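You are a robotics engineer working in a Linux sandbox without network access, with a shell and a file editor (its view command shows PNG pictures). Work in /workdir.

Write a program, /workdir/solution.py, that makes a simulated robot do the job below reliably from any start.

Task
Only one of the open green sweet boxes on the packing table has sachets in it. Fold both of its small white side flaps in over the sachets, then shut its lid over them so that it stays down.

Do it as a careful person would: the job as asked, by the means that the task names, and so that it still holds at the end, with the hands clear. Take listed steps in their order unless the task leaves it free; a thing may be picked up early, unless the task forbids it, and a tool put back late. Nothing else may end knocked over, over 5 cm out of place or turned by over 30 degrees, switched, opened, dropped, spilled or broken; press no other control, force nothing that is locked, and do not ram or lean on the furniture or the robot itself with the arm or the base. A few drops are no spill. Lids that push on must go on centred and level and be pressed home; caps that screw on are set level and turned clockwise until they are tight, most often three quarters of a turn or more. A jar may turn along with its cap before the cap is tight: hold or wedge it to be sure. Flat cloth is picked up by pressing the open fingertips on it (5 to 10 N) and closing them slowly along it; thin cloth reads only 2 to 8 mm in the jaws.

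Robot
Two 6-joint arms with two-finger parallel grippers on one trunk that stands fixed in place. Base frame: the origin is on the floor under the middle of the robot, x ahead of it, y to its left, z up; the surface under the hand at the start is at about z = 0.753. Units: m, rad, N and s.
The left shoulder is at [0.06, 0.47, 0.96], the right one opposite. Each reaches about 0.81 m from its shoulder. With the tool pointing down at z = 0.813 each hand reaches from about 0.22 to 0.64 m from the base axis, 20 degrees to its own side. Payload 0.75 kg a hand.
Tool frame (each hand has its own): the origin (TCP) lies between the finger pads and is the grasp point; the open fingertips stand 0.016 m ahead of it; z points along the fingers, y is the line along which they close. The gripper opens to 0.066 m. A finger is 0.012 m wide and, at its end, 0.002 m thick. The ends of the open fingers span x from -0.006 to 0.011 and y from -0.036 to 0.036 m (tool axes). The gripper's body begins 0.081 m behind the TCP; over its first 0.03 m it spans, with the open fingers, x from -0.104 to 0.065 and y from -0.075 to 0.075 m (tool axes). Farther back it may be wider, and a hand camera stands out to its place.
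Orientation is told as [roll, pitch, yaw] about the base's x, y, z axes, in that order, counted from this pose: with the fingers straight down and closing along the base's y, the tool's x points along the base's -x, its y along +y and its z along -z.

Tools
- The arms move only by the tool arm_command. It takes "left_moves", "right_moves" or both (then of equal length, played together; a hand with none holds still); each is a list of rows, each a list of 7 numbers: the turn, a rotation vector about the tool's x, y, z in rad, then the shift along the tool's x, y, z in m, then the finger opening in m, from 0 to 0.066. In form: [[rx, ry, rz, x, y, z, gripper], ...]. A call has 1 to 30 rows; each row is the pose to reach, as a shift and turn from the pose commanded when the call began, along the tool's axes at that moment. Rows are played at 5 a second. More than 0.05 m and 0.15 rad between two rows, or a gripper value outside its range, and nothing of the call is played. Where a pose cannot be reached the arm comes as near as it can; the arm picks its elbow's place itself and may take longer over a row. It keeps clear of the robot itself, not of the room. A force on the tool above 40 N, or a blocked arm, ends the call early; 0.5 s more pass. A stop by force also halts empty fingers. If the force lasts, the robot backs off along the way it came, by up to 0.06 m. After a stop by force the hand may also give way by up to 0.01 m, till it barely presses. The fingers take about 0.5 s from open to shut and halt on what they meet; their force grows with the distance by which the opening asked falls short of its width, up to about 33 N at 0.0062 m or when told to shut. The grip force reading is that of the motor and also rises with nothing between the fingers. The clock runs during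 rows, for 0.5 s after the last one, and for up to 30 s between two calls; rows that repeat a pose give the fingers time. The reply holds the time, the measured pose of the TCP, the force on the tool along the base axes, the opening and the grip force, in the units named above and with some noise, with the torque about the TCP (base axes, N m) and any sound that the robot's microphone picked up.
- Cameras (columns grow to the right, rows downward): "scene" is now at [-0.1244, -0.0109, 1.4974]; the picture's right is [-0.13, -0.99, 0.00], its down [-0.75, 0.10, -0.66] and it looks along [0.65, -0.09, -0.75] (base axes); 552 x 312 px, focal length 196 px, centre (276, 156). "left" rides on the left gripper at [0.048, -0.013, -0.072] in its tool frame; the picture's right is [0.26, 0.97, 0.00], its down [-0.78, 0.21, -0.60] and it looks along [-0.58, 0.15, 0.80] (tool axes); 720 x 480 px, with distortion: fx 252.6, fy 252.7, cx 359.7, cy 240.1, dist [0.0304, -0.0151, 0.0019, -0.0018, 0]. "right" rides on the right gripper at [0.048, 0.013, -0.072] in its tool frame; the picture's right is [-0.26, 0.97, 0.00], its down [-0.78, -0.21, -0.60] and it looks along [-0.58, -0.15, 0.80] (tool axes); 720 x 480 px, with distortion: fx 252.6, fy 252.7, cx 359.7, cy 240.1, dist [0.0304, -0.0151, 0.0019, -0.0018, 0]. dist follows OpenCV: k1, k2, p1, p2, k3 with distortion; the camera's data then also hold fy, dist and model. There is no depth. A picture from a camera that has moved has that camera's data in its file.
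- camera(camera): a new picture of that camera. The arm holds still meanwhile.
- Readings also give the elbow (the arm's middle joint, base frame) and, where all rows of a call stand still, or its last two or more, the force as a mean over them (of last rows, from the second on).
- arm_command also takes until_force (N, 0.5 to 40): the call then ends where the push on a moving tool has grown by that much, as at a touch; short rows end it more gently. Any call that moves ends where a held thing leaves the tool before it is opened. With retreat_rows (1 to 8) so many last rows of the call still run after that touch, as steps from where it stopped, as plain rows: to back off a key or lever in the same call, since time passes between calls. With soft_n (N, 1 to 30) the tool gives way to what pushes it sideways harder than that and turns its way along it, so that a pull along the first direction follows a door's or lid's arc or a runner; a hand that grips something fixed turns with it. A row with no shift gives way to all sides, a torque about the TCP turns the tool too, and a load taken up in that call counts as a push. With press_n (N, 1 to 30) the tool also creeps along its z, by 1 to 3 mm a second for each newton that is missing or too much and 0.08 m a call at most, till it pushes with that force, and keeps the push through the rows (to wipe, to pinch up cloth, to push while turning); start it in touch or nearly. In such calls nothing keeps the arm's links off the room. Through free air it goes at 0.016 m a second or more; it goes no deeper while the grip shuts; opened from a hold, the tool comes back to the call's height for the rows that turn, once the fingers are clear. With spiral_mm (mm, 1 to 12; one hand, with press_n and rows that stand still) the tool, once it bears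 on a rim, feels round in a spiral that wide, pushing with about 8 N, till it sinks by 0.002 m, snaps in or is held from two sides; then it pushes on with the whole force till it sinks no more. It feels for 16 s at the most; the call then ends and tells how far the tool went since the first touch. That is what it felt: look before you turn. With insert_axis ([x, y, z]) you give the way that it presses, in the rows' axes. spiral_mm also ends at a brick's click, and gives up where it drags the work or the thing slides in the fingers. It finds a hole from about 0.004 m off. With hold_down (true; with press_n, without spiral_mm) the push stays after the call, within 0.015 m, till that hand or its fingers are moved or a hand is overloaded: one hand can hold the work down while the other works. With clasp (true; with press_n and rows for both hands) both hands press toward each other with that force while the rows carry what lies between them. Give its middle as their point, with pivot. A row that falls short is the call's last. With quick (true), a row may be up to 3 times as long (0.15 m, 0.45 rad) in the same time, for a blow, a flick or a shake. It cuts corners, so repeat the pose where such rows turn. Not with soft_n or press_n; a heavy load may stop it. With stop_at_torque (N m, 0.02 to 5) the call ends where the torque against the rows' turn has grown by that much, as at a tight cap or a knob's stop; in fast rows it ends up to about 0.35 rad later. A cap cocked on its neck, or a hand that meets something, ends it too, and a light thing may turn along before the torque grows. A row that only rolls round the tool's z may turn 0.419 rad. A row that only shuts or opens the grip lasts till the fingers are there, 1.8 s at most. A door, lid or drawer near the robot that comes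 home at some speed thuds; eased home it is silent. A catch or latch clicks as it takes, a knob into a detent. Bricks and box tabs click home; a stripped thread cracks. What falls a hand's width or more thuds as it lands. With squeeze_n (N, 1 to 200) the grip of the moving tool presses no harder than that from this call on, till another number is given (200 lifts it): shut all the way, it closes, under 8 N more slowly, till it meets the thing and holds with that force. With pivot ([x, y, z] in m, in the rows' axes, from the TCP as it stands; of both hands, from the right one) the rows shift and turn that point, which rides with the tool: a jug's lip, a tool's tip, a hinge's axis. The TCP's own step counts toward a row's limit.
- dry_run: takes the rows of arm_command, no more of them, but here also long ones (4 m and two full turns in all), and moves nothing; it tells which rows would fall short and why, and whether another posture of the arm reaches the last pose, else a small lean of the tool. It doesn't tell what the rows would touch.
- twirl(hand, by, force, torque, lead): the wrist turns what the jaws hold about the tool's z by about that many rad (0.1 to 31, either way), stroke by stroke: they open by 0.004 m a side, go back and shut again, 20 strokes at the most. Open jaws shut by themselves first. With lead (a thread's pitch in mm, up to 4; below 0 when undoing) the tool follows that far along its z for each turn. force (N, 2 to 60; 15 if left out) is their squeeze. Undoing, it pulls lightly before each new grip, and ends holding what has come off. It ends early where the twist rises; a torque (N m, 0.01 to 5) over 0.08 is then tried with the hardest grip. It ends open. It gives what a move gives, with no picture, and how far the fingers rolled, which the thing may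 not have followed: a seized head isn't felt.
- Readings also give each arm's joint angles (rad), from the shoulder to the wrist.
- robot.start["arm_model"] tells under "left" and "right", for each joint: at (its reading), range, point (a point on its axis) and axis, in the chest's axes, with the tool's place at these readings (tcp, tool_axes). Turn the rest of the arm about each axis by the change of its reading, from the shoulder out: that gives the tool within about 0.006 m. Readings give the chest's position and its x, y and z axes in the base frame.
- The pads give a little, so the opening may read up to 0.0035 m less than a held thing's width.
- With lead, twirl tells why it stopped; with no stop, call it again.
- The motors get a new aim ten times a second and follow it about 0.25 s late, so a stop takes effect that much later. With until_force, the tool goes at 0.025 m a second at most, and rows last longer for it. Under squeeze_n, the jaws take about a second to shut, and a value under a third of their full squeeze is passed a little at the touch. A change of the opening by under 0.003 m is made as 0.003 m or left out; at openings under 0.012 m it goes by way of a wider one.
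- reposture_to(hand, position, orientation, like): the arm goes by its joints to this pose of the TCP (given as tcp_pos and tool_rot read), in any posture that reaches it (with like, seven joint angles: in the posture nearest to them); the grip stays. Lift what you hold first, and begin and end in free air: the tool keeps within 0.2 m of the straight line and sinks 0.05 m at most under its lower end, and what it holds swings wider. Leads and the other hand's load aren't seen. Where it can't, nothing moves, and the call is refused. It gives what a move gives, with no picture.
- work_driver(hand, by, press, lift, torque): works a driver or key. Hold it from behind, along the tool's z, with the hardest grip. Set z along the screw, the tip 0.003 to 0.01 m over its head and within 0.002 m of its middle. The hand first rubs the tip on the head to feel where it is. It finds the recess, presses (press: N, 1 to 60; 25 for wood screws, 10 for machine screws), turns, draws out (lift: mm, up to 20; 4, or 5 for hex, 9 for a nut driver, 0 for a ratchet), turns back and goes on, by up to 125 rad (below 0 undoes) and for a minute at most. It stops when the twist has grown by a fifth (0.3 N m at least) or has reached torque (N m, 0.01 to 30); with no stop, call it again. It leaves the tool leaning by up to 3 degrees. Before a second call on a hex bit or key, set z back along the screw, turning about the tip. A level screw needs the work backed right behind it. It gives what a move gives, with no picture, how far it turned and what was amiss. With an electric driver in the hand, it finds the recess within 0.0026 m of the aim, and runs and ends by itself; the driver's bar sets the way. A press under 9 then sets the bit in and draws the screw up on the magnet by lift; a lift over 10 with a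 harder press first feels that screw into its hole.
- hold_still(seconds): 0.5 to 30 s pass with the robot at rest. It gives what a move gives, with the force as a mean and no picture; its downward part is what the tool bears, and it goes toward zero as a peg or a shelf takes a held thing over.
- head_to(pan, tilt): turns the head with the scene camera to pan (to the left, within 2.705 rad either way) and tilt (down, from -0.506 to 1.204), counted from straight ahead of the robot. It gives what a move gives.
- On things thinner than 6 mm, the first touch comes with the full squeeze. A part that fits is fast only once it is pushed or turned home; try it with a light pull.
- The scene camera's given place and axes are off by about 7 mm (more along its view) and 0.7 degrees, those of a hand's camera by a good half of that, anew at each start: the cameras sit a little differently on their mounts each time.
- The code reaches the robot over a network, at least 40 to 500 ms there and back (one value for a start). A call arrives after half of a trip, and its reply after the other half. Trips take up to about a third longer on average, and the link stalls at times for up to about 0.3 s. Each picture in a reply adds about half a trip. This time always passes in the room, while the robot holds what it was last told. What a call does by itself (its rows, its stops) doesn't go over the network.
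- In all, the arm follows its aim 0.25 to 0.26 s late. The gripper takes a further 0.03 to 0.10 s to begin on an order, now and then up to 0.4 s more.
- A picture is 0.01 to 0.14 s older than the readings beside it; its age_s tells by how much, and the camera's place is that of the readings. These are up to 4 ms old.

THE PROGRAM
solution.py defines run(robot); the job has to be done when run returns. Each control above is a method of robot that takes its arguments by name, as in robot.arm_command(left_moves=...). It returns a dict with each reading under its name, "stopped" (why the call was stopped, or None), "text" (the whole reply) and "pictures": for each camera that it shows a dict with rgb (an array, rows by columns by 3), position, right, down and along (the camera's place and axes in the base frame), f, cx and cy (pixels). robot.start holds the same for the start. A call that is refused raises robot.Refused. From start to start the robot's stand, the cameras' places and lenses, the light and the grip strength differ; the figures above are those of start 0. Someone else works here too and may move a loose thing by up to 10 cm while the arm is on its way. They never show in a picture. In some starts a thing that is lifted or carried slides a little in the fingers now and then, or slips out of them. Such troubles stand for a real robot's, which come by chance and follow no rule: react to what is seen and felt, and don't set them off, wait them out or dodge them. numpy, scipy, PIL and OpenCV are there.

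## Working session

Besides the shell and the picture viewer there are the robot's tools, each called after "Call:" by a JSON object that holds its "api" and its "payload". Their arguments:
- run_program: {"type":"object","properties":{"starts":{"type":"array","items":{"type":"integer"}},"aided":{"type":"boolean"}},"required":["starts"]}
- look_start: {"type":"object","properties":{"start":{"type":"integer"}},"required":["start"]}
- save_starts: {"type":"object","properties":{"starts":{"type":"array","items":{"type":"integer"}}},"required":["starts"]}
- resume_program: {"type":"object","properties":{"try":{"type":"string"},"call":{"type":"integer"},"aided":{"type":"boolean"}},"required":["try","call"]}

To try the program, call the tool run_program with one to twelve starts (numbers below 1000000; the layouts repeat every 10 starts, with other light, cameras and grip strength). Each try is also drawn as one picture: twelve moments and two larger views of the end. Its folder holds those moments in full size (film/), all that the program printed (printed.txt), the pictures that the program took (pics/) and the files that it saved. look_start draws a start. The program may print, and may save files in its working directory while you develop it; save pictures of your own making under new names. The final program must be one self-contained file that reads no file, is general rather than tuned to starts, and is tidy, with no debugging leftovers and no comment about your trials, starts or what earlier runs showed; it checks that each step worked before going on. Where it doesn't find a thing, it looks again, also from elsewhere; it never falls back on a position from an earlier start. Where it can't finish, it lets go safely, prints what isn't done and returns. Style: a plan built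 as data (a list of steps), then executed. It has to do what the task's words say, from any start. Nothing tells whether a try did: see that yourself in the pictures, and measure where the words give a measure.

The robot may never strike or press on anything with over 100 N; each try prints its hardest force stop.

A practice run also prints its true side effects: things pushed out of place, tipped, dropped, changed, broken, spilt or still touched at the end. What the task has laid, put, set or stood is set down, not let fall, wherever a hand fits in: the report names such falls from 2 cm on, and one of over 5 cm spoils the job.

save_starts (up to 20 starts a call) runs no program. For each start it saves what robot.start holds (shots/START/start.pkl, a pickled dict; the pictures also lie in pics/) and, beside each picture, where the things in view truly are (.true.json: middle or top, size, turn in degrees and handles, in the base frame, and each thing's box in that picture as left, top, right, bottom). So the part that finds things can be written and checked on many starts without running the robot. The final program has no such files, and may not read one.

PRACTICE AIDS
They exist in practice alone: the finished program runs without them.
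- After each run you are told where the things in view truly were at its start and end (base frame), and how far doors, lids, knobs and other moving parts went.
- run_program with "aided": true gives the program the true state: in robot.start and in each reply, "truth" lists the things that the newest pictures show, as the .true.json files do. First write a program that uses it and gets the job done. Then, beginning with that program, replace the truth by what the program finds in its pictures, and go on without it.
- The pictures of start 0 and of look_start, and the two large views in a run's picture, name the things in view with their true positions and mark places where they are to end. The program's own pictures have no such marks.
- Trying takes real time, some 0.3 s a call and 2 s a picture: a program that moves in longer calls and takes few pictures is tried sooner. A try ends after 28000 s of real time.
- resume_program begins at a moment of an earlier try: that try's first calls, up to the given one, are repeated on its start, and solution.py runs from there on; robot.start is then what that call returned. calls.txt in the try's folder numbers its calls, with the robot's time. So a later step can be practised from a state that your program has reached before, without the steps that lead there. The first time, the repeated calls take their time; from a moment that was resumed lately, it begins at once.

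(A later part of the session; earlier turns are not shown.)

```bash
cd /workdir && ls runs/027_start219331/pics | grep png | tr '\n' ' '; cut -c1-150 runs/027_start219331/calls.txt | head -26; python3 - <<'E'
import glob,cv2,numpy as np
ims=[]
for d in sorted(glob.glob('/workdir/runs/02[67]_*')):
    f=sorted(glob.glob(d+'/pics/*right.png'))[-1];im=cv2.resize(cv2.imread(f)[20:340,120:600],(330,220),interpolation=cv2.INTER_AREA)
    cv2.putText(im,d.split('start')[1],(4,212),0,.5,(0,255,255),1);ims.append(im)
cv2.imwrite('/workdir/ends.png',np.vstack([np.hstack(ims[i:i+4]) for i in(0,4,8)]))
fs=sorted(glob.glob('/workdir/runs/027_start219331/pics/*.png'));fs=[f for f in fs if 'scene' not in f][:10]
ims=[cv2.resize(cv2.imread(f),(360,240),interpolation=cv2.INTER_AREA) for f in fs]
for im,f in zip(ims,fs): cv2.putText(im,f.split('/')[-1],(4,232),0,.5,(0,255,255),1)
cv2.imwrite('/workdir/v.png',np.vstack([np.hstack(ims[i:i+4]) for i in(2,6)]))
E
```

```text
000_left.png 000_right.png 000_scene.png 001_scene.png 006_left.png 007_right.png 010_left.png 011_right.png 018_left.png 019_right.png 028_right.png 031_left.png 033_left.png 041_right.png 044_right.png 047_right.png 049_right.png 059_right.png 070_left.png 071_right.png 1 0.4 s camera
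2 5.3 s reposture_to
3 6.3 s reposture_to
4 9.3 s arm_command
5 9.7 s camera
6 12.2 s camera
7 16.8 s arm_command
8 17.0 s camera
9 18.7 s camera
10 22.5 s arm_command
11 27.2 s arm_command
12 28.8 s arm_command
13 30.6 s arm_command
14 30.9 s camera
15 33.3 s camera
16 37.6 s arm_command
17 39.6 s arm_command
18 44.3 s arm_command
19 46.7 s arm_command
20 48.5 s arm_command
21 48.8 s camera
22 55.4 s arm_command
23 55.7 s camera
24 58.3 s arm_command
25 58.5 s camera
26 61.5 s arm_command
```

View /workdir/ends.png

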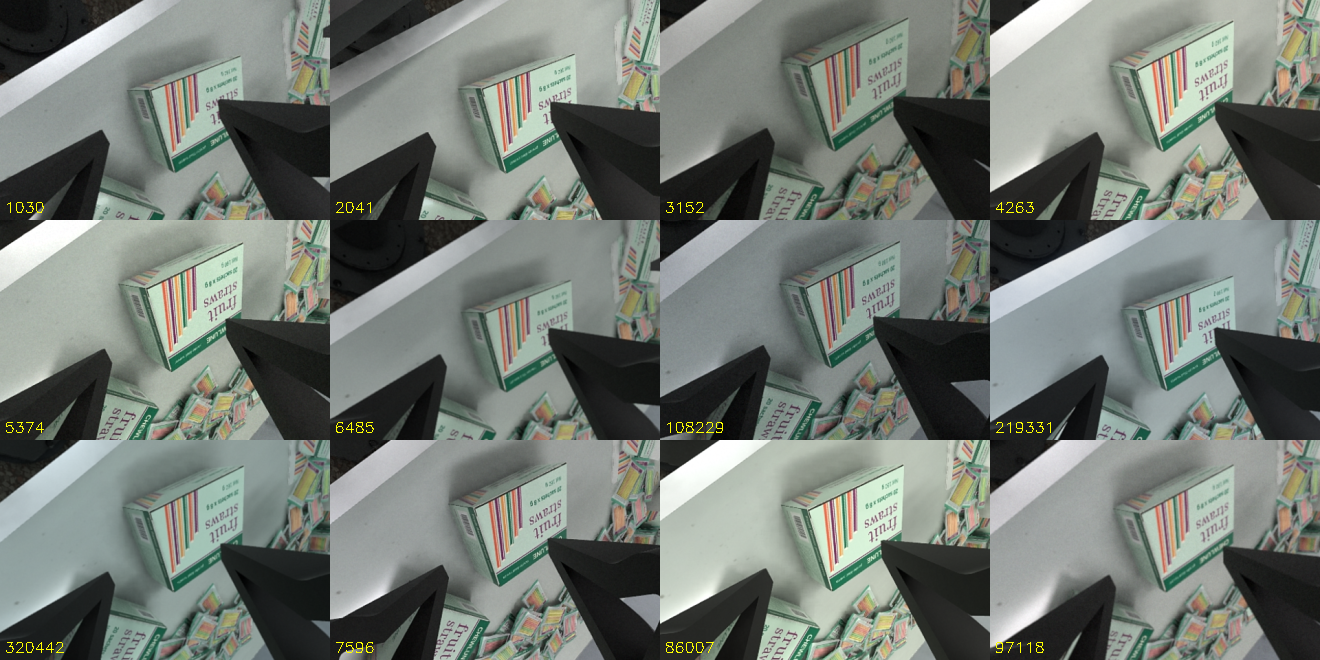

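View /workdir/v.png

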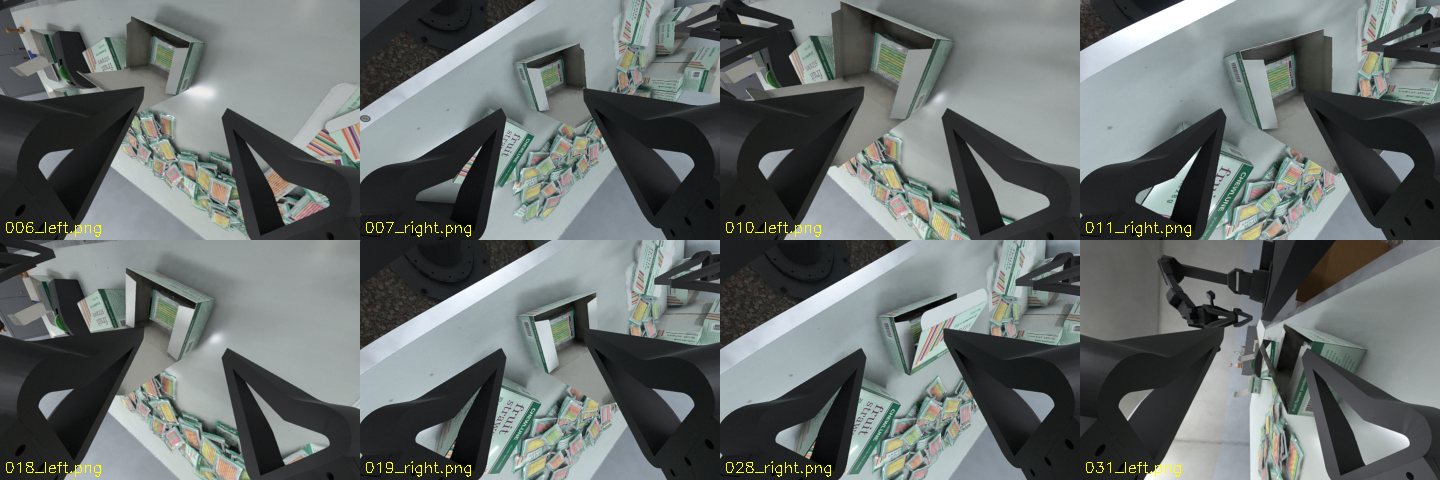

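```bash
cd /workdir; cmp solution.py dev/final_026.py && echo same
```

```text
same
```

Call:
{"api": "run_program", "payload": {"starts": [431550,542661,653773,764884,875995,987106,40217,51328]}}

```text
start 431550: the program ran to its end; ended at 126 s after 55 calls; force stops 0; side effects: none; picture: runs/028_start431550/film.png
truly, at the start (base frame, m): left packed box left dust flap middle [0.396, 0.047, 0.821], turned to 60.0 degrees (shut 0.0, open 150.0); left packed box right dust flap middle [0.357, -0.078, 0.821], turned to 60.0 degrees (shut 0.0, open 150.0); left packed box lid middle [0.424, -0.03, 0.865], turned to 88.0 degrees (shut 0.0, open 115.0); left packed box tuck flap middle [0.416, -0.028, 0.924], turned to 62.1 degrees (shut 10.0, open 80.0); right packed box left dust flap middle [0.396, -0.171, 0.81], turned to -0.0 degrees (shut 0.0, open 150.0); right packed box lid middle [0.41, -0.229, 0.811], turned to -0.0 degrees (shut 0.0, open 115.0); right packed box tuck flap middle [0.361, -0.244, 0.801], turned to 10.0 degrees (shut 10.0, open 80.0); packed sweet box middle [0.41, -0.229, 0.777], turned -74.0 degrees; packed sweet box middle [0.374, -0.015, 0.777], turned -107.0 degrees; sweet sachet middle [0.376, -0.015, 0.767], turned -17.0 degrees; sweet sachet middle [0.376, -0.015, 0.761], turned -17.0 degrees; sweet sachet middle [0.377, -0.005, 0.755], turned -17.0 degrees; sweet sachet middle [0.377, 0.005, 0.75], turned -17.0 degrees; sweet sachet middle [0.522, -0.292, 0.748], turned 145.0 degrees; sweet sachet middle [0.58, -0.181, 0.753], turned -54.0 degrees; tape roll middle [0.454, -0.442, 0.817], turned -168.0 degrees
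truly, at the end (base frame, m): left packed box left dust flap middle [0.395, 0.038, 0.81], turned to -0.0 degrees (shut 0.0, open 150.0); left packed box right dust flap middle [0.358, -0.075, 0.81], turned to -0.0 degrees (shut 0.0, open 150.0); left packed box lid middle [0.374, -0.018, 0.811], turned to -0.0 degrees (shut 0.0, open 115.0); right packed box left dust flap middle [0.396, -0.171, 0.81], turned to -0.0 degrees (shut 0.0, open 150.0); right packed box tuck flap middle [0.361, -0.244, 0.801], turned to 10.0 degrees (shut 10.0, open 80.0); right packed box lid middle [0.41, -0.229, 0.811], turned to -0.0 degrees (shut 0.0, open 115.0); left packed box tuck flap middle [0.325, -0.002, 0.801], turned to 9.9 degrees (shut 10.0, open 80.0); packed sweet box middle [0.41, -0.229, 0.777], turned -74.0 degrees; packed sweet box middle [0.374, -0.018, 0.777], turned -108.0 degrees; tuck flap middle [0.457, 0.293, 0.745], turned to -0.3 degrees (shut 0.0, open 90.0); tuck flap middle [0.458, 0.297, 0.746], turned to -0.3 degrees (shut 0.0, open 90.0); tuck flap middle [0.41, 0.348, 0.752], turned to -0.0 degrees (shut 0.0, open 90.0); tuck flap middle [0.425, 0.345, 0.748], turned to 0.0 degrees (shut 0.0, open 90.0); tuck flap middle [0.43, 0.352, 0.75], turned to 0.0 degrees (shut 0.0, open 90.0); lid panel middle [0.463, 0.348, 0.747], turned to 0.8 degrees (shut 0.0, open 90.0); sweet sachet middle [0.554, 0.329, 0.755], turned 34.0 degrees
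truly, parts that move: left packed box left dust flap turns from 0 (shut) to 150 (open) degrees: 60 at the start, -0 to 60 on the way, -0 at the end; left packed box right dust flap turns from 0 (shut) to 150 (open) degrees: 60 at the start, -0 to 60 on the way, -0 at the end; left packed box lid turns from 0 (shut) to 115 (open) degrees: 88 at the start, -0 to 88.9 on the way, -0 at the end; left packed box tuck flap turns from 10 (shut) to 80 (open) degrees: 62.1 at the start, -0.4 to 62.1 on the way, 9.9 at the end; right packed box left dust flap turns from 0 (shut) to 150 (open) degrees: -0 at the start, -0 to -0 on the way, -0 at the end; right packed box lid turns from 0 (shut) to 115 (open) degrees: -0 at the start, -0 to -0 on the way, -0 at the end; right packed box tuck flap turns from 10 (shut) to 80 (open) degrees: 10 at the start, 10 to 10 on the way, 10 at the end; tuck flap turns from 0 (shut) to 90 (open) degrees: -0.3 at the start, -0.3 to -0.3 on the way, -0.3 at the end
done: find the open box with the sachets
done: fold both side flaps in
done: lower the lid part way
done: tuck the lid's tab in
done: press the lid shut

start 542661: the program ran to its end; ended at 129 s after 55 calls; force stops 0; side effects: none; picture: runs/028_start542661/film.png
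truly, at the start (base frame, m): left packed box left dust flap middle [0.413, -0.005, 0.83], turned to 60.0 degrees (shut 0.0, open 150.0); left packed box right dust flap middle [0.365, -0.127, 0.83], turned to 60.0 degrees (shut 0.0, open 150.0); left packed box lid middle [0.435, -0.084, 0.874], turned to 88.0 degrees (shut 0.0, open 115.0); left packed box tuck flap middle [0.427, -0.081, 0.933], turned to 62.1 degrees (shut 10.0, open 80.0); packed sweet box middle [0.386, -0.065, 0.786], turned -111.0 degrees; sweet sachet middle [0.389, -0.066, 0.776], turned -21.0 degrees; sweet sachet middle [0.389, -0.066, 0.77], turned -21.0 degrees; sweet sachet middle [0.39, -0.056, 0.764], turned -21.0 degrees; sweet sachet middle [0.391, -0.046, 0.759], turned -21.0 degrees; right packed box left dust flap middle [0.398, -0.223, 0.819], turned to -0.0 degrees (shut 0.0, open 150.0); right packed box tuck flap middle [0.358, -0.293, 0.81], turned to 10.0 degrees (shut 10.0, open 80.0); right packed box lid middle [0.408, -0.281, 0.82], turned to -0.0 degrees (shut 0.0, open 115.0); tuck flap middle [0.49, 0.236, 0.754], turned to -0.3 degrees (shut 0.0, open 90.0); tuck flap middle [0.491, 0.24, 0.755], turned to -0.3 degrees (shut 0.0, open 90.0); tuck flap middle [0.447, 0.294, 0.76], turned to -0.0 degrees (shut 0.0, open 90.0); packed sweet box middle [0.408, -0.281, 0.786], turned -77.0 degrees
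truly, at the end (base frame, m): left packed box left dust flap middle [0.414, -0.007, 0.819], turned to -0.0 degrees (shut 0.0, open 150.0); left packed box right dust flap middle [0.371, -0.118, 0.819], turned to -0.0 degrees (shut 0.0, open 150.0); left packed box lid middle [0.39, -0.062, 0.82], turned to -0.0 degrees (shut 0.0, open 115.0); right packed box left dust flap middle [0.398, -0.223, 0.819], turned to -0.0 degrees (shut 0.0, open 150.0); right packed box tuck flap middle [0.358, -0.293, 0.81], turned to 10.0 degrees (shut 10.0, open 80.0); right packed box lid middle [0.408, -0.281, 0.82], turned to -0.0 degrees (shut 0.0, open 115.0); left packed box tuck flap middle [0.342, -0.043, 0.81], turned to 9.9 degrees (shut 10.0, open 80.0); packed sweet box middle [0.408, -0.281, 0.786], turned -77.0 degrees; packed sweet box middle [0.39, -0.062, 0.786], turned -111.0 degrees; tuck flap middle [0.49, 0.236, 0.754], turned to -0.3 degrees (shut 0.0, open 90.0); tuck flap middle [0.491, 0.24, 0.755], turned to -0.3 degrees (shut 0.0, open 90.0); tuck flap middle [0.447, 0.294, 0.76], turned to -0.0 degrees (shut 0.0, open 90.0); tuck flap middle [0.461, 0.291, 0.757], turned to 0.0 degrees (shut 0.0, open 90.0); tuck flap middle [0.467, 0.297, 0.759], turned to 0.0 degrees (shut 0.0, open 90.0); lid panel middle [0.5, 0.29, 0.756], turned to 0.8 degrees (shut 0.0, open 90.0); sweet sachet middle [0.589, 0.265, 0.764], turned 30.0 degrees
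truly, parts that move: left packed box left dust flap turns from 0 (shut) to 150 (open) degrees: 60 at the start, -0 to 60 on the way, -0 at the end; left packed box right dust flap turns from 0 (shut) to 150 (open) degrees: 60 at the start, -0 to 60 on the way, -0 at the end; left packed box lid turns from 0 (shut) to 115 (open) degrees: 88 at the start, -0 to 88 on the way, -0 at the end; left packed box tuck flap turns from 10 (shut) to 80 (open) degrees: 62.1 at the start, 1.5 to 62.1 on the way, 9.9 at the end; right packed box left dust flap turns from 0 (shut) to 150 (open) degrees: -0 at the start, -0 to -0 on the way, -0 at the end; right packed box tuck flap turns from 10 (shut) to 80 (open) degrees: 10 at the start, 10 to 10 on the way, 10 at the end; right packed box lid turns from 0 (shut) to 115 (open) degrees: -0 at the start, -0 to -0 on the way, -0 at the end; tuck flap turns from 0 (shut) to 90 (open) degrees: -0.3 at the start, -0.3 to -0.3 on the way, -0.3 at the end
done: find the open box with the sachets
done: fold both side flaps in
done: lower the lid part way
done: tuck the lid's tab in
done: press the lid shut

start 653773: the program ran to its end; ended at 127 s after 55 calls; force stops 0; side effects: none; picture: runs/028_start653773/film.png
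truly, at the start (base frame, m): left packed box left dust flap middle [0.43, 0.055, 0.817], turned to 60.0 degrees (shut 0.0, open 150.0); left packed box right dust flap middle [0.404, -0.074, 0.817], turned to 60.0 degrees (shut 0.0, open 150.0); left packed box lid middle [0.465, -0.019, 0.861], turned to 88.0 degrees (shut 0.0, open 115.0); left packed box tuck flap middle [0.457, -0.018, 0.92], turned to 62.1 degrees (shut 10.0, open 80.0); right packed box left dust flap middle [0.452, -0.163, 0.806], turned to -0.0 degrees (shut 0.0, open 150.0); right packed box tuck flap middle [0.425, -0.238, 0.797], turned to 10.0 degrees (shut 10.0, open 80.0); right packed box lid middle [0.473, -0.219, 0.807], turned to -0.0 degrees (shut 0.0, open 115.0); packed sweet box middle [0.414, -0.009, 0.773], turned -101.0 degrees; sweet sachet middle [0.416, -0.01, 0.763], turned -11.0 degrees; sweet sachet middle [0.416, 0.0, 0.751], turned -11.0 degrees; sweet sachet middle [0.416, -0.01, 0.757], turned -11.0 degrees; sweet sachet middle [0.415, 0.01, 0.745], turned -11.0 degrees; packed sweet box middle [0.472, -0.219, 0.773], turned -68.0 degrees; tuck flap middle [0.464, 0.305, 0.741], turned to -0.3 degrees (shut 0.0, open 90.0); tuck flap middle [0.465, 0.309, 0.742], turned to -0.3 degrees (shut 0.0, open 90.0); tuck flap middle [0.412, 0.355, 0.747], turned to -0.0 degrees (shut 0.0, open 90.0)
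truly, at the end (base frame, m): left packed box left dust flap middle [0.433, 0.048, 0.806], turned to -0.0 degrees (shut 0.0, open 150.0); left packed box right dust flap middle [0.414, -0.069, 0.806], turned to -0.0 degrees (shut 0.0, open 150.0); left packed box lid middle [0.421, -0.01, 0.807], turned to -0.0 degrees (shut 0.0, open 115.0); right packed box left dust flap middle [0.452, -0.163, 0.806], turned to -0.0 degrees (shut 0.0, open 150.0); right packed box tuck flap middle [0.425, -0.238, 0.797], turned to 10.0 degrees (shut 10.0, open 80.0); right packed box lid middle [0.473, -0.219, 0.807], turned to -0.0 degrees (shut 0.0, open 115.0); left packed box tuck flap middle [0.37, -0.002, 0.797], turned to 9.9 degrees (shut 10.0, open 80.0); packed sweet box middle [0.472, -0.219, 0.773], turned -68.0 degrees; packed sweet box middle [0.421, -0.01, 0.773], turned -99.0 degrees; tuck flap middle [0.464, 0.305, 0.741], turned to -0.3 degrees (shut 0.0, open 90.0); tuck flap middle [0.465, 0.309, 0.742], turned to -0.3 degrees (shut 0.0, open 90.0); tuck flap middle [0.412, 0.355, 0.747], turned to -0.0 degrees (shut 0.0, open 90.0); tuck flap middle [0.427, 0.354, 0.744], turned to 0.0 degrees (shut 0.0, open 90.0); tuck flap middle [0.432, 0.362, 0.746], turned to 0.0 degrees (shut 0.0, open 90.0); lid panel middle [0.465, 0.36, 0.743], turned to 0.8 degrees (shut 0.0, open 90.0); sweet sachet middle [0.557, 0.351, 0.751], turned 40.0 degrees
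truly, parts that move: left packed box left dust flap turns from 0 (shut) to 150 (open) degrees: 60 at the start, -0 to 60 on the way, -0 at the end; left packed box right dust flap turns from 0 (shut) to 150 (open) degrees: 60 at the start, -0 to 60 on the way, -0 at the end; left packed box lid turns from 0 (shut) to 115 (open) degrees: 88 at the start, -0 to 88 on the way, -0 at the end; left packed box tuck flap turns from 10 (shut) to 80 (open) degrees: 62.1 at the start, 1.5 to 62.1 on the way, 9.9 at the end; right packed box left dust flap turns from 0 (shut) to 150 (open) degrees: -0 at the start, -0 to -0 on the way, -0 at the end; right packed box tuck flap turns from 10 (shut) to 80 (open) degrees: 10 at the start, 10 to 10 on the way, 10 at the end; right packed box lid turns from 0 (shut) to 115 (open) degrees: -0 at the start, -0 to -0 on the way, -0 at the end; tuck flap turns from 0 (shut) to 90 (open) degrees: -0.3 at the start, -0.3 to -0.3 on the way, -0.3 at the end
done: find the open box with the sachets
done: fold both side flaps in
done: lower the lid part way
done: tuck the lid's tab in
done: press the lid shut

start 764884: the program ran to its end; ended at 115 s after 55 calls; force stops 0; side effects: none; picture: runs/028_start764884/film.png
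truly, at the start (base frame, m): left packed box left dust flap middle [0.398, 0.125, 0.826], turned to 60.0 degrees (shut 0.0, open 150.0); left packed box right dust flap middle [0.378, -0.005, 0.826], turned to 60.0 degrees (shut 0.0, open 150.0); left packed box lid middle [0.437, 0.052, 0.87], turned to 88.0 degrees (shut 0.0, open 115.0); left packed box tuck flap middle [0.429, 0.054, 0.929], turned to 62.1 degrees (shut 10.0, open 80.0); right packed box left dust flap middle [0.431, -0.091, 0.814], turned to -0.0 degrees (shut 0.0, open 150.0); right packed box tuck flap middle [0.407, -0.168, 0.806], turned to 10.0 degrees (shut 10.0, open 80.0); right packed box lid middle [0.454, -0.146, 0.816], turned to -0.0 degrees (shut 0.0, open 115.0); packed sweet box middle [0.454, -0.146, 0.782], turned -65.0 degrees; packed sweet box middle [0.385, 0.06, 0.782], turned -98.0 degrees; sweet sachet middle [0.388, 0.06, 0.772], turned -8.0 degrees; sweet sachet middle [0.388, 0.06, 0.766], turned -8.0 degrees; sweet sachet middle [0.387, 0.07, 0.76], turned -8.0 degrees; sweet sachet middle [0.386, 0.08, 0.754], turned -8.0 degrees; tuck flap middle [0.42, 0.377, 0.75], turned to -0.3 degrees (shut 0.0, open 90.0); tuck flap middle [0.42, 0.381, 0.751], turned to -0.3 degrees (shut 0.0, open 90.0); tuck flap middle [0.365, 0.424, 0.756], turned to -0.0 degrees (shut 0.0, open 90.0)
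truly, at the end (base frame, m): left packed box left dust flap middle [0.402, 0.115, 0.814], turned to -0.0 degrees (shut 0.0, open 150.0); left packed box right dust flap middle [0.385, -0.002, 0.814], turned to -0.0 degrees (shut 0.0, open 150.0); left packed box lid middle [0.391, 0.057, 0.816], turned to -0.0 degrees (shut 0.0, open 115.0); right packed box left dust flap middle [0.431, -0.091, 0.814], turned to -0.0 degrees (shut 0.0, open 150.0); right packed box tuck flap middle [0.407, -0.168, 0.806], turned to 10.0 degrees (shut 10.0, open 80.0); right packed box lid middle [0.454, -0.146, 0.816], turned to -0.0 degrees (shut 0.0, open 115.0); left packed box tuck flap middle [0.34, 0.064, 0.806], turned to 10.0 degrees (shut 10.0, open 80.0); packed sweet box middle [0.454, -0.146, 0.782], turned -65.0 degrees; packed sweet box middle [0.39, 0.057, 0.782], turned -98.0 degrees; tuck flap middle [0.42, 0.377, 0.75], turned to -0.3 degrees (shut 0.0, open 90.0); tuck flap middle [0.42, 0.381, 0.751], turned to -0.3 degrees (shut 0.0, open 90.0); tuck flap middle [0.365, 0.424, 0.756], turned to -0.0 degrees (shut 0.0, open 90.0); tuck flap middle [0.38, 0.424, 0.752], turned to 0.0 degrees (shut 0.0, open 90.0); tuck flap middle [0.384, 0.431, 0.755], turned to 0.0 degrees (shut 0.0, open 90.0); lid panel middle [0.418, 0.432, 0.752], turned to 0.8 degrees (shut 0.0, open 90.0); sweet sachet middle [0.51, 0.427, 0.76], turned 42.0 degrees
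truly, parts that move: left packed box left dust flap turns from 0 (shut) to 150 (open) degrees: 60 at the start, -0 to 60 on the way, -0 at the end; left packed box right dust flap turns from 0 (shut) to 150 (open) degrees: 60 at the start, -0 to 60 on the way, -0 at the end; left packed box lid turns from 0 (shut) to 115 (open) degrees: 88 at the start, -0 to 88 on the way, -0 at the end; left packed box tuck flap turns from 10 (shut) to 80 (open) degrees: 62.1 at the start, 1.3 to 62.1 on the way, 10 at the end; right packed box left dust flap turns from 0 (shut) to 150 (open) degrees: -0 at the start, -0 to -0 on the way, -0 at the end; right packed box tuck flap turns from 10 (shut) to 80 (open) degrees: 10 at the start, 10 to 10 on the way, 10 at the end; right packed box lid turns from 0 (shut) to 115 (open) degrees: -0 at the start, -0 to -0 on the way, -0 at the end; tuck flap turns from 0 (shut) to 90 (open) degrees: -0.3 at the start, -0.3 to -0.3 on the way, -0.3 at the end
done: find the open box with the sachets
done: fold both side flaps in
done: lower the lid part way
done: tuck the lid's tab in
done: press the lid shut

start 875995: the program ran to its end; ended at 130 s after 56 calls; force stops 0; side effects: none; picture: runs/028_start875995/film.png
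truly, at the start (base frame, m): left packed box left dust flap middle [0.384, 0.045, 0.836], turned to 60.0 degrees (shut 0.0, open 150.0); left packed box right dust flap middle [0.35, -0.082, 0.836], turned to 60.0 degrees (shut 0.0, open 150.0); left packed box lid middle [0.414, -0.031, 0.879], turned to 88.0 degrees (shut 0.0, open 115.0); left packed box tuck flap middle [0.407, -0.029, 0.939], turned to 62.1 degrees (shut 10.0, open 80.0); packed sweet box middle [0.364, -0.018, 0.792], turned -105.0 degrees; sweet sachet middle [0.367, -0.019, 0.782], turned -15.0 degrees; sweet sachet middle [0.367, -0.019, 0.776], turned -15.0 degrees; sweet sachet middle [0.367, -0.009, 0.77], turned -15.0 degrees; right packed box left dust flap middle [0.393, -0.174, 0.824], turned to -0.0 degrees (shut 0.0, open 150.0); sweet sachet middle [0.367, 0.001, 0.764], turned -15.0 degrees; right packed box lid middle [0.41, -0.231, 0.826], turned to -0.0 degrees (shut 0.0, open 115.0); right packed box tuck flap middle [0.361, -0.247, 0.816], turned to 10.0 degrees (shut 10.0, open 80.0); tuck flap middle [0.434, 0.293, 0.76], turned to -0.3 degrees (shut 0.0, open 90.0); tuck flap middle [0.435, 0.297, 0.761], turned to -0.3 degrees (shut 0.0, open 90.0); packed sweet box middle [0.409, -0.231, 0.792], turned -71.0 degrees; tuck flap middle [0.385, 0.346, 0.766], turned to -0.0 degrees (shut 0.0, open 90.0)
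truly, at the end (base frame, m): left packed box left dust flap middle [0.383, 0.038, 0.824], turned to -0.0 degrees (shut 0.0, open 150.0); left packed box right dust flap middle [0.351, -0.077, 0.824], turned to -0.0 degrees (shut 0.0, open 150.0); left packed box lid middle [0.365, -0.019, 0.826], turned to -0.0 degrees (shut 0.0, open 115.0); right packed box left dust flap middle [0.393, -0.174, 0.824], turned to -0.0 degrees (shut 0.0, open 150.0); right packed box tuck flap middle [0.361, -0.247, 0.816], turned to 10.0 degrees (shut 10.0, open 80.0); right packed box lid middle [0.41, -0.231, 0.826], turned to -0.0 degrees (shut 0.0, open 115.0); left packed box tuck flap middle [0.315, -0.005, 0.816], turned to 9.9 degrees (shut 10.0, open 80.0); packed sweet box middle [0.409, -0.231, 0.792], turned -71.0 degrees; packed sweet box middle [0.364, -0.019, 0.792], turned -105.0 degrees; tuck flap middle [0.434, 0.293, 0.76], turned to -0.3 degrees (shut 0.0, open 90.0); tuck flap middle [0.435, 0.297, 0.761], turned to -0.3 degrees (shut 0.0, open 90.0); tuck flap middle [0.385, 0.346, 0.766], turned to -0.0 degrees (shut 0.0, open 90.0); tuck flap middle [0.4, 0.344, 0.762], turned to 0.0 degrees (shut 0.0, open 90.0); tuck flap middle [0.405, 0.351, 0.765], turned to 0.0 degrees (shut 0.0, open 90.0); lid panel middle [0.438, 0.348, 0.761], turned to 0.8 degrees (shut 0.0, open 90.0); sweet sachet middle [0.529, 0.333, 0.77], turned 36.0 degrees
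truly, parts that move: left packed box left dust flap turns from 0 (shut) to 150 (open) degrees: 60 at the start, -0 to 60 on the way, -0 at the end; left packed box right dust flap turns from 0 (shut) to 150 (open) degrees: 60 at the start, -0 to 60 on the way, -0 at the end; left packed box lid turns from 0 (shut) to 115 (open) degrees: 88 at the start, -0 to 88.4 on the way, -0 at the end; left packed box tuck flap turns from 10 (shut) to 80 (open) degrees: 62.1 at the start, 0.3 to 62.1 on the way, 9.9 at the end; right packed box left dust flap turns from 0 (shut) to 150 (open) degrees: -0 at the start, -0 to -0 on the way, -0 at the end; right packed box lid turns from 0 (shut) to 115 (open) degrees: -0 at the start, -0 to -0 on the way, -0 at the end; right packed box tuck flap turns from 10 (shut) to 80 (open) degrees: 10 at the start, 10 to 10 on the way, 10 at the end; tuck flap turns from 0 (shut) to 90 (open) degrees: -0.3 at the start, -0.3 to -0.3 on the way, -0.3 at the end
done: find the open box with the sachets
done: fold both side flaps in
done: lower the lid part way
done: tuck the lid's tab in
done: press the lid shut

start 987106: the program ran to its end; ended at 128 s after 52 calls; force stops 0; side effects: none; picture: runs/028_start987106/film.png
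truly, at the start (base frame, m): left packed box left dust flap middle [0.423, 0.042, 0.829], turned to 60.0 degrees (shut 0.0, open 150.0); left packed box right dust flap middle [0.399, -0.087, 0.829], turned to 60.0 degrees (shut 0.0, open 150.0); left packed box lid middle [0.459, -0.032, 0.872], turned to 88.0 degrees (shut 0.0, open 115.0); left packed box tuck flap middle [0.451, -0.03, 0.932], turned to 62.1 degrees (shut 10.0, open 80.0); packed sweet box middle [0.408, -0.022, 0.785], turned -100.0 degrees; sweet sachet middle [0.41, -0.023, 0.775], turned -10.0 degrees; right packed box left dust flap middle [0.448, -0.175, 0.817], turned to -0.0 degrees (shut 0.0, open 150.0); sweet sachet middle [0.41, -0.013, 0.763], turned -10.0 degrees; sweet sachet middle [0.409, -0.003, 0.757], turned -10.0 degrees; sweet sachet middle [0.41, -0.023, 0.769], turned -10.0 degrees; right packed box tuck flap middle [0.422, -0.251, 0.809], turned to 10.0 degrees (shut 10.0, open 80.0); right packed box lid middle [0.47, -0.231, 0.819], turned to -0.0 degrees (shut 0.0, open 115.0); tuck flap middle [0.454, 0.293, 0.753], turned to -0.3 degrees (shut 0.0, open 90.0); tuck flap middle [0.454, 0.297, 0.754], turned to -0.3 degrees (shut 0.0, open 90.0); tuck flap middle [0.401, 0.342, 0.759], turned to -0.0 degrees (shut 0.0, open 90.0); tuck flap middle [0.416, 0.341, 0.755], turned to 0.0 degrees (shut 0.0, open 90.0)
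truly, at the end (base frame, m): left packed box left dust flap middle [0.422, 0.036, 0.817], turned to -0.0 degrees (shut 0.0, open 150.0); left packed box right dust flap middle [0.401, -0.081, 0.817], turned to -0.0 degrees (shut 0.0, open 150.0); left packed box lid middle [0.409, -0.022, 0.819], turned to -0.0 degrees (shut 0.0, open 115.0); right packed box left dust flap middle [0.448, -0.175, 0.817], turned to -0.0 degrees (shut 0.0, open 150.0); right packed box tuck flap middle [0.422, -0.251, 0.809], turned to 10.0 degrees (shut 10.0, open 80.0); right packed box lid middle [0.47, -0.231, 0.819], turned to -0.0 degrees (shut 0.0, open 115.0); left packed box tuck flap middle [0.358, -0.013, 0.809], turned to 9.9 degrees (shut 10.0, open 80.0); packed sweet box middle [0.469, -0.231, 0.785], turned -67.0 degrees; packed sweet box middle [0.409, -0.022, 0.785], turned -100.0 degrees; tuck flap middle [0.454, 0.293, 0.753], turned to -0.3 degrees (shut 0.0, open 90.0); tuck flap middle [0.454, 0.297, 0.754], turned to -0.3 degrees (shut 0.0, open 90.0); tuck flap middle [0.401, 0.342, 0.759], turned to -0.0 degrees (shut 0.0, open 90.0); tuck flap middle [0.416, 0.341, 0.755], turned to 0.0 degrees (shut 0.0, open 90.0); tuck flap middle [0.42, 0.349, 0.758], turned to 0.0 degrees (shut 0.0, open 90.0); lid panel middle [0.454, 0.348, 0.754], turned to 0.8 degrees (shut 0.0, open 90.0); sweet sachet middle [0.546, 0.34, 0.763], turned 40.0 degrees
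truly, parts that move: left packed box left dust flap turns from 0 (shut) to 150 (open) degrees: 60 at the start, -0 to 60 on the way, -0 at the end; left packed box right dust flap turns from 0 (shut) to 150 (open) degrees: 60 at the start, -0 to 60 on the way, -0 at the end; left packed box lid turns from 0 (shut) to 115 (open) degrees: 88 at the start, -0 to 88 on the way, -0 at the end; left packed box tuck flap turns from 10 (shut) to 80 (open) degrees: 62.1 at the start, 3.3 to 62.1 on the way, 9.9 at the end; right packed box left dust flap turns from 0 (shut) to 150 (open) degrees: -0 at the start, -0 to -0 on the way, -0 at the end; right packed box tuck flap turns from 10 (shut) to 80 (open) degrees: 10 at the start, 10 to 10 on the way, 10 at the end; right packed box lid turns from 0 (shut) to 115 (open) degrees: -0 at the start, -0 to -0 on the way, -0 at the end; tuck flap turns from 0 (shut) to 90 (open) degrees: -0.3 at the start, -0.3 to -0.3 on the way, -0.3 at the end
done: find the open box with the sachets
done: fold both side flaps in
done: lower the lid part way
done: tuck the lid's tab in
done: press the lid shut

start 40217: the program ran to its end; ended at 118 s after 55 calls; force stops 0; side effects: none; picture: runs/028_start40217/film.png
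truly, at the start (base frame, m): left packed box left dust flap middle [0.395, 0.047, 0.828], turned to 60.0 degrees (shut 0.0, open 150.0); left packed box right dust flap middle [0.37, -0.082, 0.828], turned to 60.0 degrees (shut 0.0, open 150.0); left packed box lid middle [0.431, -0.026, 0.872], turned to 88.0 degrees (shut 0.0, open 115.0); left packed box tuck flap middle [0.423, -0.025, 0.931], turned to 62.1 degrees (shut 10.0, open 80.0); packed sweet box middle [0.38, -0.017, 0.784], turned -101.0 degrees; sweet sachet middle [0.382, -0.017, 0.774], turned -11.0 degrees; sweet sachet middle [0.381, 0.003, 0.756], turned -11.0 degrees; sweet sachet middle [0.382, -0.007, 0.762], turned -11.0 degrees; sweet sachet middle [0.382, -0.017, 0.768], turned -11.0 degrees; right packed box left dust flap middle [0.419, -0.17, 0.817], turned to -0.0 degrees (shut 0.0, open 150.0); tuck flap middle [0.427, 0.298, 0.752], turned to -0.3 degrees (shut 0.0, open 90.0); tuck flap middle [0.428, 0.302, 0.753], turned to -0.3 degrees (shut 0.0, open 90.0); right packed box tuck flap middle [0.393, -0.246, 0.808], turned to 10.0 degrees (shut 10.0, open 80.0); tuck flap middle [0.374, 0.347, 0.758], turned to -0.0 degrees (shut 0.0, open 90.0); right packed box lid middle [0.44, -0.226, 0.818], turned to -0.0 degrees (shut 0.0, open 115.0); tuck flap middle [0.389, 0.347, 0.754], turned to 0.0 degrees (shut 0.0, open 90.0)
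truly, at the end (base frame, m): left packed box left dust flap middle [0.391, 0.042, 0.817], turned to -0.0 degrees (shut 0.0, open 150.0); left packed box right dust flap middle [0.37, -0.075, 0.817], turned to -0.0 degrees (shut 0.0, open 150.0); left packed box lid middle [0.378, -0.016, 0.818], turned to -0.0 degrees (shut 0.0, open 115.0); right packed box left dust flap middle [0.419, -0.17, 0.817], turned to -0.0 degrees (shut 0.0, open 150.0); right packed box tuck flap middle [0.393, -0.246, 0.808], turned to 10.0 degrees (shut 10.0, open 80.0); right packed box lid middle [0.44, -0.226, 0.818], turned to -0.0 degrees (shut 0.0, open 115.0); left packed box tuck flap middle [0.327, -0.007, 0.808], turned to 9.9 degrees (shut 10.0, open 80.0); packed sweet box middle [0.44, -0.226, 0.784], turned -67.0 degrees; packed sweet box middle [0.378, -0.016, 0.784], turned -100.0 degrees; tuck flap middle [0.427, 0.298, 0.752], turned to -0.3 degrees (shut 0.0, open 90.0); tuck flap middle [0.428, 0.302, 0.753], turned to -0.3 degrees (shut 0.0, open 90.0); tuck flap middle [0.374, 0.347, 0.758], turned to -0.0 degrees (shut 0.0, open 90.0); tuck flap middle [0.389, 0.347, 0.754], turned to 0.0 degrees (shut 0.0, open 90.0); tuck flap middle [0.394, 0.354, 0.757], turned to 0.0 degrees (shut 0.0, open 90.0); lid panel middle [0.427, 0.353, 0.754], turned to 0.8 degrees (shut 0.0, open 90.0); sweet sachet middle [0.519, 0.345, 0.762], turned 40.0 degrees
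truly, parts that move: left packed box left dust flap turns from 0 (shut) to 150 (open) degrees: 60 at the start, -0 to 60 on the way, -0 at the end; left packed box right dust flap turns from 0 (shut) to 150 (open) degrees: 60 at the start, -0 to 60 on the way, -0 at the end; left packed box lid turns from 0 (shut) to 115 (open) degrees: 88 at the start, -0 to 88 on the way, -0 at the end; left packed box tuck flap turns from 10 (shut) to 80 (open) degrees: 62.1 at the start, 0.4 to 62.1 on the way, 9.9 at the end; right packed box left dust flap turns from 0 (shut) to 150 (open) degrees: -0 at the start, -0 to -0 on the way, -0 at the end; tuck flap turns from 0 (shut) to 90 (open) degrees: -0.3 at the start, -0.3 to -0.3 on the way, -0.3 at the end; tuck flap turns from 0 (shut) to 90 (open) degrees: -0.3 at the start, -0.3 to -0.3 on the way, -0.3 at the end; right packed box tuck flap turns from 10 (shut) to 80 (open) degrees: 10 at the start, 10 to 10 on the way, 10 at the end
done: find the open box with the sachets
done: fold both side flaps in
done: lower the lid part way
done: tuck the lid's tab in
done: press the lid shut

start 51328: the program ran to its end; ended at 124 s after 55 calls; force stops 0; side effects: none; picture: runs/028_start51328/film.png
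truly, at the start (base frame, m): left packed box left dust flap middle [0.414, 0.103, 0.824], turned to 60.0 degrees (shut 0.0, open 150.0); left packed box right dust flap middle [0.387, -0.026, 0.824], turned to 60.0 degrees (shut 0.0, open 150.0); left packed box lid middle [0.449, 0.028, 0.868], turned to 88.0 degrees (shut 0.0, open 115.0); left packed box tuck flap middle [0.441, 0.03, 0.927], turned to 62.1 degrees (shut 10.0, open 80.0); right packed box left dust flap middle [0.435, -0.115, 0.813], turned to -0.0 degrees (shut 0.0, open 150.0); right packed box tuck flap middle [0.407, -0.19, 0.804], turned to 10.0 degrees (shut 10.0, open 80.0); right packed box lid middle [0.455, -0.171, 0.814], turned to -0.0 degrees (shut 0.0, open 115.0); packed sweet box middle [0.454, -0.171, 0.78], turned -68.0 degrees; packed sweet box middle [0.398, 0.039, 0.78], turned -102.0 degrees; sweet sachet middle [0.4, 0.039, 0.77], turned -12.0 degrees; sweet sachet middle [0.4, 0.039, 0.764], turned -12.0 degrees; sweet sachet middle [0.4, 0.049, 0.758], turned -12.0 degrees; sweet sachet middle [0.4, 0.059, 0.752], turned -12.0 degrees; sweet sachet middle [0.572, -0.223, 0.75], turned 150.0 degrees; sweet sachet middle [0.619, -0.107, 0.756], turned -48.0 degrees; sweet sachet middle [0.63, -0.017, 0.768], turned -65.0 degrees
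truly, at the end (base frame, m): left packed box left dust flap middle [0.416, 0.101, 0.813], turned to -0.0 degrees (shut 0.0, open 150.0); left packed box right dust flap middle [0.391, -0.016, 0.813], turned to -0.0 degrees (shut 0.0, open 150.0); left packed box lid middle [0.401, 0.043, 0.814], turned to -0.0 degrees (shut 0.0, open 115.0); right packed box left dust flap middle [0.435, -0.115, 0.813], turned to -0.0 degrees (shut 0.0, open 150.0); right packed box tuck flap middle [0.407, -0.19, 0.804], turned to 10.0 degrees (shut 10.0, open 80.0); right packed box lid middle [0.455, -0.171, 0.814], turned to -0.0 degrees (shut 0.0, open 115.0); left packed box tuck flap middle [0.351, 0.054, 0.804], turned to 9.9 degrees (shut 10.0, open 80.0); packed sweet box middle [0.454, -0.171, 0.78], turned -68.0 degrees; packed sweet box middle [0.401, 0.043, 0.78], turned -102.0 degrees; tuck flap middle [0.451, 0.353, 0.748], turned to -0.3 degrees (shut 0.0, open 90.0); tuck flap middle [0.452, 0.357, 0.749], turned to -0.3 degrees (shut 0.0, open 90.0); tuck flap middle [0.4, 0.403, 0.754], turned to -0.0 degrees (shut 0.0, open 90.0); tuck flap middle [0.415, 0.402, 0.75], turned to 0.0 degrees (shut 0.0, open 90.0); tuck flap middle [0.419, 0.41, 0.753], turned to 0.0 degrees (shut 0.0, open 90.0); lid panel middle [0.452, 0.408, 0.75], turned to 0.8 degrees (shut 0.0, open 90.0); sweet sachet middle [0.545, 0.398, 0.758], turned 39.0 degrees
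truly, parts that move: left packed box left dust flap turns from 0 (shut) to 150 (open) degrees: 60 at the start, -0 to 60 on the way, -0 at the end; left packed box right dust flap turns from 0 (shut) to 150 (open) degrees: 60 at the start, -0 to 60 on the way, -0 at the end; left packed box lid turns from 0 (shut) to 115 (open) degrees: 88 at the start, -0 to 88 on the way, -0 at the end; left packed box tuck flap turns from 10 (shut) to 80 (open) degrees: 62.1 at the start, 2.2 to 62.1 on the way, 9.9 at the end; right packed box left dust flap turns from 0 (shut) to 150 (open) degrees: -0 at the start, -0 to -0 on the way, -0 at the end; right packed box tuck flap turns from 10 (shut) to 80 (open) degrees: 10 at the start, 10 to 10 on the way, 10 at the end; right packed box lid turns from 0 (shut) to 115 (open) degrees: -0 at the start, -0 to -0 on the way, -0 at the end; tuck flap turns from 0 (shut) to 90 (open) degrees: -0.3 at the start, -0.3 to -0.3 on the way, -0.3 at the end
done: find the open box with the sachets
done: fold both side flaps in
done: lower the lid part way
done: tuck the lid's tab in
done: press the lid shut
```

```bash
cd /workdir && cmp solution.py dev/final_026.py && echo same && python3 -m py_compile solution.py && echo compiles && grep -nE "open\(|pickle|truth|imread|np\.load" solution.py; wc -l solution.py
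```

```text
same
compiles
952 solution.py
```

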